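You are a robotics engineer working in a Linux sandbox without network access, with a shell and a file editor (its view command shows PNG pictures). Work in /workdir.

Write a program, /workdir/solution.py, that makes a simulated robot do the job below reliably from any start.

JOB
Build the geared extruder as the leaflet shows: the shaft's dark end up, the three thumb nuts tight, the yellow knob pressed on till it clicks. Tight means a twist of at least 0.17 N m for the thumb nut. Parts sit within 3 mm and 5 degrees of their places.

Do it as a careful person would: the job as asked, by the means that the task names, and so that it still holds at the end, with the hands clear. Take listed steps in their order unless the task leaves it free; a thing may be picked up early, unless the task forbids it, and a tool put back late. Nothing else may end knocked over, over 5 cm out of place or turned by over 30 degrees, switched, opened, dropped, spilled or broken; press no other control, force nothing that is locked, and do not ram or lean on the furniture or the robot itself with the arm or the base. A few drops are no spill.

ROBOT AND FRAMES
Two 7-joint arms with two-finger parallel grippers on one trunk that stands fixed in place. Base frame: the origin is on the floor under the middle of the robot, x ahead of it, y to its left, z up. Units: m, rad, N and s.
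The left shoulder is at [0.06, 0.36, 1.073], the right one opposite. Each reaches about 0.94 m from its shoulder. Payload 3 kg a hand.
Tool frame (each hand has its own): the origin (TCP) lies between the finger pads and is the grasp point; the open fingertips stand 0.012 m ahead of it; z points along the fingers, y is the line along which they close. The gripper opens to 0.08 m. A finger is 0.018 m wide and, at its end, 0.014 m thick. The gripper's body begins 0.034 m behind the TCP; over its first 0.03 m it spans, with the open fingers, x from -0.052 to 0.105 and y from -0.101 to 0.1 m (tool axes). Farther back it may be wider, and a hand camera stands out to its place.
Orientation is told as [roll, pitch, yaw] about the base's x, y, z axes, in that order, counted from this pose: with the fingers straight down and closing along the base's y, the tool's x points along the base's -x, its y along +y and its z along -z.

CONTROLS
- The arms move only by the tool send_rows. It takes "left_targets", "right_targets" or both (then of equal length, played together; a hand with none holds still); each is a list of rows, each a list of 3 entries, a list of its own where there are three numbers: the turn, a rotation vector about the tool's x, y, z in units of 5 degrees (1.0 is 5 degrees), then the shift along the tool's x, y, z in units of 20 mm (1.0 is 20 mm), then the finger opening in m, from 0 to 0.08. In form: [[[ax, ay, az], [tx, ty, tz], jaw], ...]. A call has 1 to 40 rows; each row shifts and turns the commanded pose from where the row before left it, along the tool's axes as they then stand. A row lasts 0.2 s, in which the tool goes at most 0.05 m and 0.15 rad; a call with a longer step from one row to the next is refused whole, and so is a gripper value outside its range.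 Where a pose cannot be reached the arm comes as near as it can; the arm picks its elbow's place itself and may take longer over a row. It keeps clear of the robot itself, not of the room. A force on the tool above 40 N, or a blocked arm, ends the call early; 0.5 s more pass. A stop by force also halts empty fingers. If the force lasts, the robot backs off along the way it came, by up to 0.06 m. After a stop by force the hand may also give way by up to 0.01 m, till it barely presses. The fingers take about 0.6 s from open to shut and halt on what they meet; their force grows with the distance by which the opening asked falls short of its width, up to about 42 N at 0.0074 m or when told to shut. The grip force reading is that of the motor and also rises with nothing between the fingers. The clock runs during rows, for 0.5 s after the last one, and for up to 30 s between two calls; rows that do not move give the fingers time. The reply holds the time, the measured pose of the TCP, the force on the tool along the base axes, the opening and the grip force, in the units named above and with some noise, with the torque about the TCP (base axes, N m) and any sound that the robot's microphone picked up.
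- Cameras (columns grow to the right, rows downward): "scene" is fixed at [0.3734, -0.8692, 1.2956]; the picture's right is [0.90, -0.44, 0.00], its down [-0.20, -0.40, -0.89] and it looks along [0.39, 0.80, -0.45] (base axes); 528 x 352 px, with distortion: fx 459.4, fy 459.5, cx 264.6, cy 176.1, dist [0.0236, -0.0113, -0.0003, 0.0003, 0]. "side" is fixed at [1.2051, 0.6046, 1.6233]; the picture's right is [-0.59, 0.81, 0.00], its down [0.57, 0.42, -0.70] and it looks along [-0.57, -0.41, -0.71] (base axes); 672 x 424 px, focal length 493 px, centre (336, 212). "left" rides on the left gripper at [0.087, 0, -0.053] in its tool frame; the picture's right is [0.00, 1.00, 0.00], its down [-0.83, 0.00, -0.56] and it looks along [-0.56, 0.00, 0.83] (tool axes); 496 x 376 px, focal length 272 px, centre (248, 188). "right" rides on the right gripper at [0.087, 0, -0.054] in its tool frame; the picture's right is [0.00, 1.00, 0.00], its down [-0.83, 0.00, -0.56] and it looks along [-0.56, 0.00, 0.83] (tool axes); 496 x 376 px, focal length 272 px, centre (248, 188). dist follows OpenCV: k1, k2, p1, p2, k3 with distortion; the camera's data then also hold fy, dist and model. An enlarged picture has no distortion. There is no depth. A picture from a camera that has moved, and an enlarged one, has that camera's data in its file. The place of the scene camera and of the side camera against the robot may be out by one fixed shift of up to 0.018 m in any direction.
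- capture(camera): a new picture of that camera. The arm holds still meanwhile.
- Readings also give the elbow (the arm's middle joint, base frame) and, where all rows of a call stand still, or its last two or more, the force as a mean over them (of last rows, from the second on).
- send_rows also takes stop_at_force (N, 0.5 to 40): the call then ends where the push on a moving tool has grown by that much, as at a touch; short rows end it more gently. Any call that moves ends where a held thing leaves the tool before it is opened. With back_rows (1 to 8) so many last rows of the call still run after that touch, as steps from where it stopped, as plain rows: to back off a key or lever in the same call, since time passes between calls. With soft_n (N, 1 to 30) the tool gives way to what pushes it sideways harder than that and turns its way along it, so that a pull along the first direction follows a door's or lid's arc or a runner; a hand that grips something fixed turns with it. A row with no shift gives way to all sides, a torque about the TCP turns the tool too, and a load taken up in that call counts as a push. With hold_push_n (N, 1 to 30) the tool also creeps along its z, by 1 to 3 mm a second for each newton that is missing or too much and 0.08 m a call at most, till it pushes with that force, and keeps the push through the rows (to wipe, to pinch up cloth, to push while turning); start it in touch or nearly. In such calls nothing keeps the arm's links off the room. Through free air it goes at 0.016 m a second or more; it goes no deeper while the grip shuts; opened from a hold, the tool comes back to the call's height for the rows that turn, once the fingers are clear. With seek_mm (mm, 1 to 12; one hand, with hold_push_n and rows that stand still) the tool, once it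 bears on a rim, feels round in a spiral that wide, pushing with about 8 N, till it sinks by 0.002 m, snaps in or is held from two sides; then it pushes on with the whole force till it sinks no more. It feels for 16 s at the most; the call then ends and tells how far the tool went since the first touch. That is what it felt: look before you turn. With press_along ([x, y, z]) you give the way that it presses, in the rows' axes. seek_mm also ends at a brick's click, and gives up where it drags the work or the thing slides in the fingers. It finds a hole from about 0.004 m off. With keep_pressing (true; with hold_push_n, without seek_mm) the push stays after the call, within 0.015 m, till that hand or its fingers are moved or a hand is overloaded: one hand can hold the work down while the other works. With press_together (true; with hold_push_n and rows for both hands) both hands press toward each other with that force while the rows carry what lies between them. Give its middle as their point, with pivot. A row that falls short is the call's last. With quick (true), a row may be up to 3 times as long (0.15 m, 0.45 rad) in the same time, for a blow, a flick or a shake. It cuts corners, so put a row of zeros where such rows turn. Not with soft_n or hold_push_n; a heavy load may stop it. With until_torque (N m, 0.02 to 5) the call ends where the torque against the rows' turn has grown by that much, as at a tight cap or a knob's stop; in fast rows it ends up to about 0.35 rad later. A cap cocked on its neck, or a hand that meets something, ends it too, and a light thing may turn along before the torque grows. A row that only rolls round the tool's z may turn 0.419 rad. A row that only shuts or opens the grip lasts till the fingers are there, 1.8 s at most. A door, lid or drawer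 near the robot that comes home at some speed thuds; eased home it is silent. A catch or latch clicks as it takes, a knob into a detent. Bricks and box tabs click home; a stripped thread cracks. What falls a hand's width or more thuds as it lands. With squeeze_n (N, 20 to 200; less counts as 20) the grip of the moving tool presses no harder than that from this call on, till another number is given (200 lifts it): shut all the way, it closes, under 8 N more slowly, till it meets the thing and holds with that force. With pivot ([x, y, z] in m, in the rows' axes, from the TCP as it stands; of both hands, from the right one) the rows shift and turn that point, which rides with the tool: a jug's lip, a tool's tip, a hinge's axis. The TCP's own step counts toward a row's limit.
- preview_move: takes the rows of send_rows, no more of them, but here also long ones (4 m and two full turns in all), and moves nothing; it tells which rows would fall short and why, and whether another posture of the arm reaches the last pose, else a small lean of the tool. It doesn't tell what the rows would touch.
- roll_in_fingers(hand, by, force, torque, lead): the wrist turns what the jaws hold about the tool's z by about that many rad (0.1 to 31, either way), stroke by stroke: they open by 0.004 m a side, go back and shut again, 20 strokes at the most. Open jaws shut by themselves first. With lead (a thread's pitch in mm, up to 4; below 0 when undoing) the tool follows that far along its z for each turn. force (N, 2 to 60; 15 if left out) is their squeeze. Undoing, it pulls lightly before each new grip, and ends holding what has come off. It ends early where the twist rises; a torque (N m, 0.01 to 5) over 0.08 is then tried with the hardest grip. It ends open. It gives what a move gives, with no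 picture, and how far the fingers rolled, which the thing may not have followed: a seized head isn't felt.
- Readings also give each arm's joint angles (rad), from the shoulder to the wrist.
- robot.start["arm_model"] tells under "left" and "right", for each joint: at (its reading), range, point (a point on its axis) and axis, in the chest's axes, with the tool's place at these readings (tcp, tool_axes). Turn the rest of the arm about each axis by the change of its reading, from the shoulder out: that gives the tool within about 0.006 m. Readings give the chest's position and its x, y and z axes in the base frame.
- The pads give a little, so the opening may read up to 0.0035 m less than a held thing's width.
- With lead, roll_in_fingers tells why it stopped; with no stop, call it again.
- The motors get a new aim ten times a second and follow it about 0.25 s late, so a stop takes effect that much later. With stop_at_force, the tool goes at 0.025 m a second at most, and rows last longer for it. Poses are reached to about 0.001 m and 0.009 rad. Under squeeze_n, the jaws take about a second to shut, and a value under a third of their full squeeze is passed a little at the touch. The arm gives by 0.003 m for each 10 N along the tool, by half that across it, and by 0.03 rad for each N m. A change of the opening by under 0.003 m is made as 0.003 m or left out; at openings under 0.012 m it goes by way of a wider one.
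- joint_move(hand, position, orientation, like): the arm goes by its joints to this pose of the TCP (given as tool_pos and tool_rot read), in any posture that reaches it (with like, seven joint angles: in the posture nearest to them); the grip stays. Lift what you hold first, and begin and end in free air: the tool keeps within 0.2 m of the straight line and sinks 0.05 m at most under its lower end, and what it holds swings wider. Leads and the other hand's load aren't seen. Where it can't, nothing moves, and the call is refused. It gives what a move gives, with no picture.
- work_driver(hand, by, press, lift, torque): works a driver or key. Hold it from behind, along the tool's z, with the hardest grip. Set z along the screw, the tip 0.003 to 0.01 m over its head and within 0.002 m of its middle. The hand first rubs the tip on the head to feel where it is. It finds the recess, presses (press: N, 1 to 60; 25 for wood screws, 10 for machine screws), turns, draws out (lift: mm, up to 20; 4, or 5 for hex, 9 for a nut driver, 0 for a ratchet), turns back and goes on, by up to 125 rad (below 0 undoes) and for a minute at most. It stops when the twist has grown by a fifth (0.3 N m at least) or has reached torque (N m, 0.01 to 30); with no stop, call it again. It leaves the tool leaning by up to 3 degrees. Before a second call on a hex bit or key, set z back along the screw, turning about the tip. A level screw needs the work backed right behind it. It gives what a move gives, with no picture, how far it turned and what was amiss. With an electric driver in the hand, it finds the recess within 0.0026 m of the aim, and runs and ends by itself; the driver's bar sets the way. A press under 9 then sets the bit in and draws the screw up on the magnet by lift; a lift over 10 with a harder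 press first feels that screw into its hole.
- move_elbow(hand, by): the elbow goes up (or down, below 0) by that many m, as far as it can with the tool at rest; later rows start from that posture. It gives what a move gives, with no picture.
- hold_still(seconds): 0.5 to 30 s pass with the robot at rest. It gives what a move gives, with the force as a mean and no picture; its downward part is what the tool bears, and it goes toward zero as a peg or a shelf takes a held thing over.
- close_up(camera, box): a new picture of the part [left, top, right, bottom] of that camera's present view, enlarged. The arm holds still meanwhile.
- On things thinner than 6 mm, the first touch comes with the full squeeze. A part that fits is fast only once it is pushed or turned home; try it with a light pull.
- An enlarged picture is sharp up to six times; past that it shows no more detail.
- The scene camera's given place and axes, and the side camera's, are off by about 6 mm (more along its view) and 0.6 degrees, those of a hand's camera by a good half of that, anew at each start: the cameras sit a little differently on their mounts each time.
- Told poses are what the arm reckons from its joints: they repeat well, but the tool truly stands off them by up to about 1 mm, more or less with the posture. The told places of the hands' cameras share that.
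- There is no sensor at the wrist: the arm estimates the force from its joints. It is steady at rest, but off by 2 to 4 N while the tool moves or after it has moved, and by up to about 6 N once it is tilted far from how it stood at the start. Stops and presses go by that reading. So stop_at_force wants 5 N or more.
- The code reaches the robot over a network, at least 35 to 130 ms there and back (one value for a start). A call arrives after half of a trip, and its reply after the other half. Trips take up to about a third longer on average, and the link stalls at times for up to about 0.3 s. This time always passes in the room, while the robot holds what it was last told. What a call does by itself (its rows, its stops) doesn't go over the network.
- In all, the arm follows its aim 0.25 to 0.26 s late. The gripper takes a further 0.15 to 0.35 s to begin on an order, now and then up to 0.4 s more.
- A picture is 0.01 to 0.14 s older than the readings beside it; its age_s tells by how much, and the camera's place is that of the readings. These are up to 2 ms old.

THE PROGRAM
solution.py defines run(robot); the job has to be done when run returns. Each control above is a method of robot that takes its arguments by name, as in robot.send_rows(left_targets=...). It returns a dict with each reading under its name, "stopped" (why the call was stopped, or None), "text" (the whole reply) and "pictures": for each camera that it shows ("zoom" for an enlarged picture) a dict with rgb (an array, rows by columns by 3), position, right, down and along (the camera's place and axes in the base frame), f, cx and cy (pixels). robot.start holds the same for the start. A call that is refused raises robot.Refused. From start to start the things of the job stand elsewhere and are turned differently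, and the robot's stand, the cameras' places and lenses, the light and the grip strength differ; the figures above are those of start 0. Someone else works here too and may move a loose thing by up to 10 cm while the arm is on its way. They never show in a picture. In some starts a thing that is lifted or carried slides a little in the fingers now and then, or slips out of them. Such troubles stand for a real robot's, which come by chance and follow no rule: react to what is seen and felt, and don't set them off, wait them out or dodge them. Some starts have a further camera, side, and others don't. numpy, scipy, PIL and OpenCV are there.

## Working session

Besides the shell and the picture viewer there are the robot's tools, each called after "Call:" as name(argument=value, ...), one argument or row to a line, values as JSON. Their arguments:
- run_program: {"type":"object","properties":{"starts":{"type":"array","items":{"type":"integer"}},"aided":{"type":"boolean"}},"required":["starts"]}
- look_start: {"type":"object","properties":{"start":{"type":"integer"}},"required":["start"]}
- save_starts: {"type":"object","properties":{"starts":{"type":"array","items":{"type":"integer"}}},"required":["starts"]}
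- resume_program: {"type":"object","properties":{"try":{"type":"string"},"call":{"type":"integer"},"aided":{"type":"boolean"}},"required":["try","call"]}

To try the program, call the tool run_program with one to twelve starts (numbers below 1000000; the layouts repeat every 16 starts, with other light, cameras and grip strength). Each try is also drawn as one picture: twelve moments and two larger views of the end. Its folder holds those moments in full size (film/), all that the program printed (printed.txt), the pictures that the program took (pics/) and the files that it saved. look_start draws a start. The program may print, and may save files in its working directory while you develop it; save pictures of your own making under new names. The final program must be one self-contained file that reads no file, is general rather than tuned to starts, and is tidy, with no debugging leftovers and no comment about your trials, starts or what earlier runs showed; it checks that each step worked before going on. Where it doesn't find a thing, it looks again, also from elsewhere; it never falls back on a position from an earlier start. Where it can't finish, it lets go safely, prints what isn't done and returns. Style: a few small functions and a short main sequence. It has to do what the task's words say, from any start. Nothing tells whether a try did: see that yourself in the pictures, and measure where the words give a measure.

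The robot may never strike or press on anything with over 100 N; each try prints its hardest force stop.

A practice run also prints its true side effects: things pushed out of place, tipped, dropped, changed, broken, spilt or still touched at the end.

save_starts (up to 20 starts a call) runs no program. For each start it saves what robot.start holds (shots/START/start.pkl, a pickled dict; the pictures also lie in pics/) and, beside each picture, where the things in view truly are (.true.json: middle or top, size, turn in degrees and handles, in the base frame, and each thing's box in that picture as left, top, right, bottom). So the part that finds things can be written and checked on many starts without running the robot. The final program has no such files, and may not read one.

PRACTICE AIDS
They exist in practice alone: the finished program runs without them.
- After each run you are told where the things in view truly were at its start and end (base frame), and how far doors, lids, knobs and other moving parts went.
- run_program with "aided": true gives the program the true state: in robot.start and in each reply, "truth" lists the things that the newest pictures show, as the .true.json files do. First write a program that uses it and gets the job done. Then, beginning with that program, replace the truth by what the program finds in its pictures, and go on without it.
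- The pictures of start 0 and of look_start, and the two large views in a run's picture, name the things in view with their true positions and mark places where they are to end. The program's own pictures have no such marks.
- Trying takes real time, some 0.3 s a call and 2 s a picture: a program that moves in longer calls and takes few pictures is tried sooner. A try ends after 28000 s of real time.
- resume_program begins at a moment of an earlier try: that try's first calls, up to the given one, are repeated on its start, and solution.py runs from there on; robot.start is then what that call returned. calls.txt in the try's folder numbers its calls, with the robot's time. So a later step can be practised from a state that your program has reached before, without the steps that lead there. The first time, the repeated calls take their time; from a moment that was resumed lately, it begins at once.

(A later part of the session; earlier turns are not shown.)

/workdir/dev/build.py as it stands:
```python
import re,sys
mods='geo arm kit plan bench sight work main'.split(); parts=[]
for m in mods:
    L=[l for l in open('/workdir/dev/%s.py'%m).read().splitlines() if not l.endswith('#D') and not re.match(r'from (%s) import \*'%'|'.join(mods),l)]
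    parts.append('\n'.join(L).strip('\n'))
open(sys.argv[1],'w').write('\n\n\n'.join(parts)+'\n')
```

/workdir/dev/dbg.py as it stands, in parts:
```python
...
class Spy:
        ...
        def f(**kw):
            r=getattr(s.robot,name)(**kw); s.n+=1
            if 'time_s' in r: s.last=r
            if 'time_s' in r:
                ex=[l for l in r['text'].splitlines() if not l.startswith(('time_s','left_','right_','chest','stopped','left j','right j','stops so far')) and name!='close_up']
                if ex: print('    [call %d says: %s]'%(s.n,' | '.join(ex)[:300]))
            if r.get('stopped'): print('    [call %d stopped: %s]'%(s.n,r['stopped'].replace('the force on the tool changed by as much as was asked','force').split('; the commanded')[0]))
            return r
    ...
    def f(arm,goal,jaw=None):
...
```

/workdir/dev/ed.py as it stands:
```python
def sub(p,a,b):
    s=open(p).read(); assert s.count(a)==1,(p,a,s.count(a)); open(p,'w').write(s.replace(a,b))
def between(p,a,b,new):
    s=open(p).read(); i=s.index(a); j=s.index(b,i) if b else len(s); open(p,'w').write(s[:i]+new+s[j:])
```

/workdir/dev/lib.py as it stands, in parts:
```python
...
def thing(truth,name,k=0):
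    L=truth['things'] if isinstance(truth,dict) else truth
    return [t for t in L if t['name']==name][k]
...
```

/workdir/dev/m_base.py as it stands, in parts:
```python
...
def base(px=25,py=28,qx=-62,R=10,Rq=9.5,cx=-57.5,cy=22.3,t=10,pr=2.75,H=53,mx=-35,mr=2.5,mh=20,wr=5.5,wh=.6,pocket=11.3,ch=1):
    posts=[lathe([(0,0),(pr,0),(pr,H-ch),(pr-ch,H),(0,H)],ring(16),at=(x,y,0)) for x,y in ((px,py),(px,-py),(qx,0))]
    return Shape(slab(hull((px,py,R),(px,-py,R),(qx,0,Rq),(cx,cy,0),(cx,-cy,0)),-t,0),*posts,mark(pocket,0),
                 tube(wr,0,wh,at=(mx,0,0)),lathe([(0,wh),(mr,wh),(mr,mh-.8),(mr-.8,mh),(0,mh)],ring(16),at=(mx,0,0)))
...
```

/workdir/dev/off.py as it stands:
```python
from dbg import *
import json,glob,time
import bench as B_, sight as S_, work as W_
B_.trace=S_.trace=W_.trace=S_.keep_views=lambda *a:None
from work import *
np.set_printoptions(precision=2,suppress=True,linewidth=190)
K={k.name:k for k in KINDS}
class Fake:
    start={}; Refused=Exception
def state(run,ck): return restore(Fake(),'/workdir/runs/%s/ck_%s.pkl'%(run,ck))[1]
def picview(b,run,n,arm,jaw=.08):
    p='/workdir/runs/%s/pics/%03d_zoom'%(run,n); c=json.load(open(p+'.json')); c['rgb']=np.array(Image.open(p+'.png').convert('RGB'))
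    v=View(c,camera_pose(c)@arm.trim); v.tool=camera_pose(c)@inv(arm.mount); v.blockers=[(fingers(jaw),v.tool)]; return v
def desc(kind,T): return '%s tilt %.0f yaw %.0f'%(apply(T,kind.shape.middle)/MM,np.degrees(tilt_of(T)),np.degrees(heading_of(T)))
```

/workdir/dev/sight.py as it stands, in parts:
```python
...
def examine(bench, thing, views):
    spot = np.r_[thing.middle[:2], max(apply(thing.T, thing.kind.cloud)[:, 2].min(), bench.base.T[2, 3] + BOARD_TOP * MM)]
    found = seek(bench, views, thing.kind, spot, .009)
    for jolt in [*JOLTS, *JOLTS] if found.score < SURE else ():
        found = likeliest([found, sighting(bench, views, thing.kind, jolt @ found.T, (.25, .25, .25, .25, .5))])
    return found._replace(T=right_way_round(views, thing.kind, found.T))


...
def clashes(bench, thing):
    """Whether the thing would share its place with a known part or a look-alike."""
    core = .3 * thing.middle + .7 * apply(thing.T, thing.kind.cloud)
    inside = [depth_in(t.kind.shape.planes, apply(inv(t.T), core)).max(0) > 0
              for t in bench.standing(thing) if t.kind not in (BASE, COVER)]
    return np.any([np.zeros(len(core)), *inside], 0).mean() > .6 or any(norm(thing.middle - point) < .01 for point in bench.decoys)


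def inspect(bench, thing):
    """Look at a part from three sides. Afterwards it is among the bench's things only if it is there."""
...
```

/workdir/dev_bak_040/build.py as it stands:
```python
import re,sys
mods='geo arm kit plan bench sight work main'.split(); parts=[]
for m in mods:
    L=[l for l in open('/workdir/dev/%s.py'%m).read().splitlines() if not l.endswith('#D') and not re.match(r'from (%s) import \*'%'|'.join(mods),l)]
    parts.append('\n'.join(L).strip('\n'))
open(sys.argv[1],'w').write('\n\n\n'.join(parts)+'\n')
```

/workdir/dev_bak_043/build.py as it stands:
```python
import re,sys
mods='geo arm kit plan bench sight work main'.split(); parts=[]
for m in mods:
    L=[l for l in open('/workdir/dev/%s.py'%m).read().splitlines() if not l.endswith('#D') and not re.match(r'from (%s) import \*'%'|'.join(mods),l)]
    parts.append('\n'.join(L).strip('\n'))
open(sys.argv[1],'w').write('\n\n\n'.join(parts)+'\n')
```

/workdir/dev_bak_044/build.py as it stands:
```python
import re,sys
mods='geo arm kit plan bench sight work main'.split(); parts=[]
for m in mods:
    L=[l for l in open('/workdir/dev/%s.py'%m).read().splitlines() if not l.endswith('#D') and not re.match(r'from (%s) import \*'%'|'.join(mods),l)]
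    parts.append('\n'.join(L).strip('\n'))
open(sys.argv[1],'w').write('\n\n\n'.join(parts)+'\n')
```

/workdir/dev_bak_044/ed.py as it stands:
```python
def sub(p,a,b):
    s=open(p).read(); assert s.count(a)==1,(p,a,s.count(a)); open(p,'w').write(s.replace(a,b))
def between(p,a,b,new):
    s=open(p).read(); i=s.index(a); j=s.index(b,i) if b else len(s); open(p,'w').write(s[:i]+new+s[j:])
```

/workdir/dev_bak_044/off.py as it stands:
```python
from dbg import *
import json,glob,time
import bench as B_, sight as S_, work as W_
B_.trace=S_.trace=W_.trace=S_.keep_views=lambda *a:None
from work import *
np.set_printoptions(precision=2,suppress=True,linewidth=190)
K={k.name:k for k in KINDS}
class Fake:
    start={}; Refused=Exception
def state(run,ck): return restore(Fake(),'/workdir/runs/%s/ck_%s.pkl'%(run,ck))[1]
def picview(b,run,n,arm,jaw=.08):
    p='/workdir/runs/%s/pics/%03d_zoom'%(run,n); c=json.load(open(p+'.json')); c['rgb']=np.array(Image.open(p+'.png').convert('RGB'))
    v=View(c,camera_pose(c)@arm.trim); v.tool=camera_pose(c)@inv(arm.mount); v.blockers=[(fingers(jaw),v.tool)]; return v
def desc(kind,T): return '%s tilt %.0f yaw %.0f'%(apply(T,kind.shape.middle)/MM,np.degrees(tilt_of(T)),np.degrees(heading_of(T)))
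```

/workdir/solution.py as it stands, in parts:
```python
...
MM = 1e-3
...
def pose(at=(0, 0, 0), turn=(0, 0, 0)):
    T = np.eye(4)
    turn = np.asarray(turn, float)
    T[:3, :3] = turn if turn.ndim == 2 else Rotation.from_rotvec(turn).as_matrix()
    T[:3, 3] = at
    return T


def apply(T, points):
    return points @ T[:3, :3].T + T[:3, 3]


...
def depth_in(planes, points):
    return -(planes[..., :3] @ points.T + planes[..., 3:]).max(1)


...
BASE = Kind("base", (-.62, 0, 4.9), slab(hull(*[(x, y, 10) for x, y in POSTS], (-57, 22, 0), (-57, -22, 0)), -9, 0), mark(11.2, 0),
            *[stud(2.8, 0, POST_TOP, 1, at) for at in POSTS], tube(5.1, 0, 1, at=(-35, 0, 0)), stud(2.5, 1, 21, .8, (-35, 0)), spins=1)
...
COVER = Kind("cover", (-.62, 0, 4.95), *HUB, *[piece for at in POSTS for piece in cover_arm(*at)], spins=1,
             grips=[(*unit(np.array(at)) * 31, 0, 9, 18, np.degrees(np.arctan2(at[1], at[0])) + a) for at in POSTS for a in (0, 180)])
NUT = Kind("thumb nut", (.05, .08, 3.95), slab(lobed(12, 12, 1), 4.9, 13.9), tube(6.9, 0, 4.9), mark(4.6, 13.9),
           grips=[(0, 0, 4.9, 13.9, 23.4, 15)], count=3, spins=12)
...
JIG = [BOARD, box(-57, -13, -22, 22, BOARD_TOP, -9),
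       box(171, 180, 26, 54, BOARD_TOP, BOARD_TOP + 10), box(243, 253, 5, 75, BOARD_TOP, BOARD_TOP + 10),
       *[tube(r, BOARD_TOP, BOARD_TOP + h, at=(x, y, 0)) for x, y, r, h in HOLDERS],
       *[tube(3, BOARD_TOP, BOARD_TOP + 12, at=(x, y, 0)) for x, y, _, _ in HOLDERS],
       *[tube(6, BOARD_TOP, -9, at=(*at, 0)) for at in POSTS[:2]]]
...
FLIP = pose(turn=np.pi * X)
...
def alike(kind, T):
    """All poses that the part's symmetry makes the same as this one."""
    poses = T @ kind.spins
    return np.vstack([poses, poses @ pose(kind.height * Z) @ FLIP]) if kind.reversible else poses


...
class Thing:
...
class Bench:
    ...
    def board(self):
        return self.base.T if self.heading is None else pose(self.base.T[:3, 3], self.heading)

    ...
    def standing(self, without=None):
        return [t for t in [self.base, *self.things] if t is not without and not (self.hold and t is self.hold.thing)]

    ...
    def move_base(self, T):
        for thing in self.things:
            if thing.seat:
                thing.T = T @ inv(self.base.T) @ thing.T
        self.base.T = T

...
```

```bash
cd /workdir; cat runs/039_start84/solution.py; cat runs/039_start84/printed.txt runs/039_start84/log.txt 2>/dev/null | cut -c1-150 | head -30; grep "checkpoint 1[245]" runs/040_start104/log.txt runs/040_start103/log.txt; cd dev; python3 - <<'E'
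from ed import *
between('sight.py','def clashes(','def inspect(','''def clashes(bench, thing):
    """Whether the thing would share its place with a fixture, a known part or a look-alike."""
    core = .3 * thing.middle + .7 * apply(thing.T, thing.kind.cloud)
    solids = [(np.array([planes for _, planes in JIG]), bench.board)]
    solids += [(t.kind.shape.planes, t.T) for t in bench.standing(thing) if t.kind not in (BASE, COVER)]
    inside = np.any([depth_in(planes, apply(inv(T), core)).max(0) > 0 for planes, T in solids], 0)
    return inside.mean() > .6 or any(norm(thing.middle - point) < .01 for point in bench.decoys)


''')
E
cat > t_dec.py <<'E'
from off import *
b=state('043_start126',13); run='044_start133'; arm=b.arms[0]; arm.trim=np.eye(4); b.things=[t for t in b.things if t.seat]
b.move_base(pose((.778-b.base.T[0,3],-.027-b.base.T[1,3],0))@b.base.T)
for ns in ((1003,1005,1008),(1027,1029,1031),(1056,1058,1060),(1095,1097,1099)):
    views=[picview(b,run,n,arm) for n in ns]; t=Thing(NUT,b.board@pose(np.array((-225,25,-49))*MM)); f=examine(b,t,views); t.T=f.T
    core=apply(inv(b.board),.3*t.middle+.7*apply(t.T,NUT.cloud))
    print('%.2f %.0f'%(f.score,f.weight),desc(NUT,inv(b.board)@f.T),(depth_in(np.array([p for _,p in JIG]),core)>0).any(0).mean(),clashes(b,t))
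for z in range(-58,-47):
    out=[]
    for T in (pose(np.array((-225,25,z))*MM),pose(np.array((-225,25,z+13.9))*MM)@FLIP):
        core=.3*apply(T,NUT.shape.middle)+.7*apply(T,NUT.cloud); out.append((depth_in(np.array([p for _,p in JIG]),core)>0).any(0).mean())
    print(z,np.array(out))
E
python3 t_dec.py
```

```text
import sys; sys.path.insert(0,'/workdir/dev')
from dbg import *
from work import *
def run(robot):
    np.set_printoptions(precision=2,suppress=True,linewidth=190)
    sys.stdout=open('log.txt','w',buffering=1)
    s0=pickle.load(open('/workdir/shots/0/start.pkl','rb')); robot=Spy(robot); st=dict(s0); st.update({k:v for k,v in robot.start.items() if k!='pictures'}); robot.start=st
    arm=Arm(robot,'right'); first=arm.aim; axis=apply(first,FINGERTIP*Z); jaw=.0314; arm.jaw=jaw
    def say(tag): note(arm,'%s %s'%(tag,arm.reading['right_wrist_torque']),first)
    def to(a,b,**k): return arm.send(arm.rows([turned(first,np.radians(x),axis) for x in np.linspace(a,b,int(abs(a-b)/2)+1)[1:]]),steer=False,**k)
    say('start')
    for a in range(0,-40,-8): to(a,a-8); say('open')
    to(-40,0); say('back')
    to(0,-30,until_torque=.1); say('open until .1'); arm.move(first)
    to(0,-30,until_torque=.2); say('open until .2'); arm.move(first)
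    arm.grip(0,squeeze_n=34); say('shut')
    for a in range(0,-60,-4): to(a,a-4); say('shut')
    arm.wait(10); say('rest'); arm.grip(jaw); say('opened'); arm.move(first)
    for lim in (.2,.3,.4,.5,.7):
        arm.move(turned(first,.2,axis)); arm.move(first); arm.grip(0,squeeze_n=34); say('shut'); to(0,-30,until_torque=lim); say('until %.1f'%lim); arm.grip(jaw); say('opened'); arm.move(first)
    arm.grip(0,squeeze_n=200); say('hard')
    for a in range(0,-32,-4): to(a,a-4); say('hard')
    arm.grip(jaw); say('opened'); arm.move(first)
    up=pose(axis,Rotation.align_vectors([-Z],[first[:3,2]])[0].as_matrix())@pose(-axis)@first; arm.move(up); first=up; say('upright')
    for t in (.2,.3,.5):
        r=arm.call('roll_in_fingers',hand='right',by=1.,force=30,torque=t,lead=1.); arm.aim=arm.tool; say('rolled')
   start [0.07, -0.22, 0.17] [0. 0. 0.] [-0.  0.  0.] F [0.1, 0.0, -0.7] w 0.0312 g0 c0 t1408 
   open [-0.1, -0.18, 0.06] [-0.9  0.6 -0.6] [ 0.1  0.1 -7.8] F [0.0, 0.9, -1.2] w 0.0312 g0 c1 t1410 
   open [-0.06, -0.27, 0.0] [-1.2  0.8  0.3] [  0.3   0.1 -16.1] F [0.1, 1.3, -0.8] w 0.0312 g0 c2 t1411 
   open [0.08, -0.39, 0.05] [-1.2  0.7 -0.4] [  0.3   0.  -24. ] F [-0.5, 0.6, -2.5] w 0.0312 g0 c3 t1413 
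   open [0.11, -0.08, 0.12] [-1.3  0.9 -0.6] [  0.4   0.1 -31.9] F [-0.3, 0.3, -2.0] w 0.0312 g0 c4 t1414 
   open [0.08, -0.11, 0.26] [-1.7  1.  -0.6] [  0.4   0.2 -40.2] F [0.7, -0.5, -1.8] w 0.0312 g0 c5 t1415 
   back [0.09, -0.42, 0.22] [-0.7  0.  -0.6] [-0.  -0.  -0.1] F [-1.7, -1.0, -1.0] w 0.0312 g0 c6 t1420 
    [call 7 stopped: stopped in row 14 (right hand): the torque grew by the amount asked]
   open until .1 [0.19, -0.46, 0.14] [-1.6  0.9 -0.4] [  0.4  -0.  -26.7] F [-1.3, -0.8, -3.0] w 0.0312 g0 c7 t1424 
    [call 9 stopped: stopped in row 3 (right hand): the torque grew by the amount asked]
   open until .2 [0.14, -0.25, 0.21] [-0.1  0.4 -0.1] [-0.1  0.2 -4.7] F [-0.6, -1.0, 0.7] w 0.0312 g0 c9 t1427 
   shut [0.13, -0.51, 0.15] [-0.1 -0.1 -0.1] [-0.2 -0.1 -0.3] F [-1.9, -1.1, 0.0] w 0.0224 g36 c11 t1429 
   shut [0.06, -0.33, 0.64] [-0.8  0.2  0. ] [ 0.   0.1 -3.3] F [-2.8, -0.1, 0.7] w 0.0226 g36 c12 t1430 
   shut [0.15, -0.14, 0.57] [-1.1  0.3 -0.2] [ 0.   0.1 -7.3] F [-1.5, -0.8, -0.3] w 0.0229 g36 c13 t1431 
   shut [0.28, 0.01, 0.43] [-1.8 -0.4 -0.2] [ -0.2  -0.1 -11.4] F [-1.4, -2.5, 0.0] w 0.0229 g36 c14 t1432 
   shut [0.21, -0.27, 0.56] [-1.4  0.  -0.1] [  0.1   0.1 -15.3] F [-1.7, -1.6, -1.4] w 0.0229 g36 c15 t1433 
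   shut [0.18, -0.15, 0.36] [-1.6  0.1 -0.2] [  0.1   0.2 -19.7] F [-1.5, 0.2, -2.2] w 0.0229 g36 c16 t1435 
   shut [0.2, -0.31, 0.19] [-1.2 -0.2  0.4] [  0.1  -0.2 -23.9] F [0.1, -0.7, -1.8] w 0.0229 g36 c17 t1436 
   shut [0.24, -0.24, 0.4] [-1.8  0.5  0.5] [ -0.    0.  -27.7] F [-0.7, -1.2, -2.0] w 0.0226 g36 c18 t1437 
   shut [0.23, -0.2, 0.39] [-1.5  0.2  0.6] [  0.    0.1 -31.7] F [-0.7, -1.1, -1.5] w 0.0224 g36 c19 t1438 
   shut [0.17, -0.19, 0.62] [-1.6  0.5  0.7] [  0.2   0.1 -35.5] F [-0.4, -0.7, -1.3] w 0.0221 g36 c20 t1439 
   shut [0.02, -0.29, 0.74] [-1.5  0.6  0.7] [  0.1  -0.  -39.1] F [-0.1, -0.1, -1.6] w 0.0224 g36 c21 t1440 
   shut [0.11, -0.42, 0.49] [-1.5  0.9  0.8] [  0.2  -0.3 -43. ] F [-0.7, -0.5, -2.6] w 0.0226 g36 c22 t1441 
   shut [-0.09, -0.45, 0.58] [-1.6  1.   0.9] [  0.3  -0.3 -47.1] F [1.3, -0.9, -0.5] w 0.0229 g36 c23 t1442 
   shut [0.11, -0.23, 0.41] [-2.   0.8  0.9] [  0.4  -0.4 -51.4] F [1.4, -1.2, -0.7] w 0.0229 g36 c24 t1443 
   shut [0.0, -0.46, 0.4] [-2.2  0.6  0.9] [  0.4  -0.1 -55.5] F [-0.6, -1.7, -1.8] w 0.0229 g36 c25 t1444 
   shut [-0.18, -0.65, 0.44] [-1.9  0.8  0.8] [ -0.   -0.2 -59.7] F [0.0, -1.7, -2.9] w 0.0229 g36 c26 t1445 
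   rest [-0.07, -0.6, 0.4] [-2.   0.7  0.8] [ -0.1  -0.3 -59.7] F [-0.5, -1.7, -2.7] w 0.0229 g36 c27 t1448 
   opened [-0.16, -0.35, 0.11] [-2.6  1.4 -0.3] [  0.2  -0.2 -59.8] F [-1.9, 1.2, -2.4] w 0.0309 g0 c28 t1450 
   shut [0.04, -0.35, 0.15] [-0.5 -0.1 -0.4] [ 0.2  0.1 -0. ] F [-2.1, -0.1, -2.1] w 0.0221 g36 c32 t1456 
runs/040_start104/log.txt:== checkpoint 12 call 577 t 1000
runs/040_start104/log.txt:== checkpoint 14 call 754 t 1349
runs/040_start104/log.txt:== checkpoint 15 call 778 t 1388
runs/040_start103/log.txt:== checkpoint 12 call 814 t 1442
runs/040_start103/log.txt:== checkpoint 14 call 1005 t 1823
runs/040_start103/log.txt:== checkpoint 15 call 1033 t 1867
0.66 10 [-224.8    34.42  -52.13] tilt 0 yaw -2 0.8220338983050848 True
0.59 9 [-224.56   34.38  -51.78] tilt 0 yaw 89 0.8177966101694916 True
0.65 11 [-222.67   33.61  -52.16] tilt 0 yaw 112 0.8305084745762712 True
0.56 8 [-222.79   33.35  -51.86] tilt 0 yaw 106 0.8347457627118644 True
-58 [1. 1.]
-57 [1. 1.]
-56 [1. 1.]
-55 [1. 1.]
-54 [0.81 1.  ]
-53 [0.66 0.92]
-52 [0.66 0.92]
-51 [0.5  0.68]
-50 [0.5  0.53]
-49 [0.35 0.53]
-48 [0.1  0.37]
```

```bash
cd /workdir; ls; ls dev; diff <(cat sol_044.py) solution.py && echo same; python3 dev/build.py /workdir/sol_new.py; diff sol_044.py sol_new.py; wc sol_new.py
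```

```text
dev
dev_bak_037
dev_bak_040
dev_bak_043
dev_bak_044
pics
runs
shots
sol_044.py
sol_built_043.py
solution.py
start0
__pycache__
arm.py
bench.py
build.py
campaign1.py
campaign2.py
dbg.py
ed.py
geo.py
he8.pkl
inh.py
kit.py
lg
lib.py
m_base.py
m_fing.py
m_he.py
m_parts.py
main.py
meas.py
off.py
ortho.py
plan.py
sheet.py
sight.py
st.py
stub.py
t_arc.py
t_asm.py
t_asm2.py
t_asm3.py
t_cov.py
t_dbg.py
t_dec.py
t_edge.py
t_ex.py
t_fix.py
t_hand.py
t_inh.py
t_inh2.py
t_insp.py
t_loc.py
t_log.py
t_one.py
t_path.py
t_pin.py
t_pin2.py
t_pin3.py
t_plan.py
t_pose.py
t_push.py
t_s2.py
t_scan.py
t_sep.py
t_spots.py
t_str.py
t_surv.py
t_table.py
t_trk.py
t_tune.py
t_vr.py
t_why.py
t_why2.py
truthy.py
work.py
x_lean.py
same
1060c1060
<     """Whether the thing would share its place with a known part or a look-alike."""
---
>     """Whether the thing would share its place with a fixture, a known part or a look-alike."""
1062,1064c1062,1065
<     inside = [depth_in(t.kind.shape.planes, apply(inv(t.T), core)).max(0) > 0
<               for t in bench.standing(thing) if t.kind not in (BASE, COVER)]
<     return np.any([np.zeros(len(core)), *inside], 0).mean() > .6 or any(norm(thing.middle - point) < .01 for point in bench.decoys)
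---
>     solids = [(np.array([planes for _, planes in JIG]), bench.board)]
>     solids += [(t.kind.shape.planes, t.T) for t in bench.standing(thing) if t.kind not in (BASE, COVER)]
>     inside = np.any([depth_in(planes, apply(inv(T), core)).max(0) > 0 for planes, T in solids], 0)
>     return inside.mean() > .6 or any(norm(thing.middle - point) < .01 for point in bench.decoys)
1548c1549
<         for grasp in deep[:6]:
---
>         for grasp in deep[:14]:
 1737 11185 83487 sol_new.py
```

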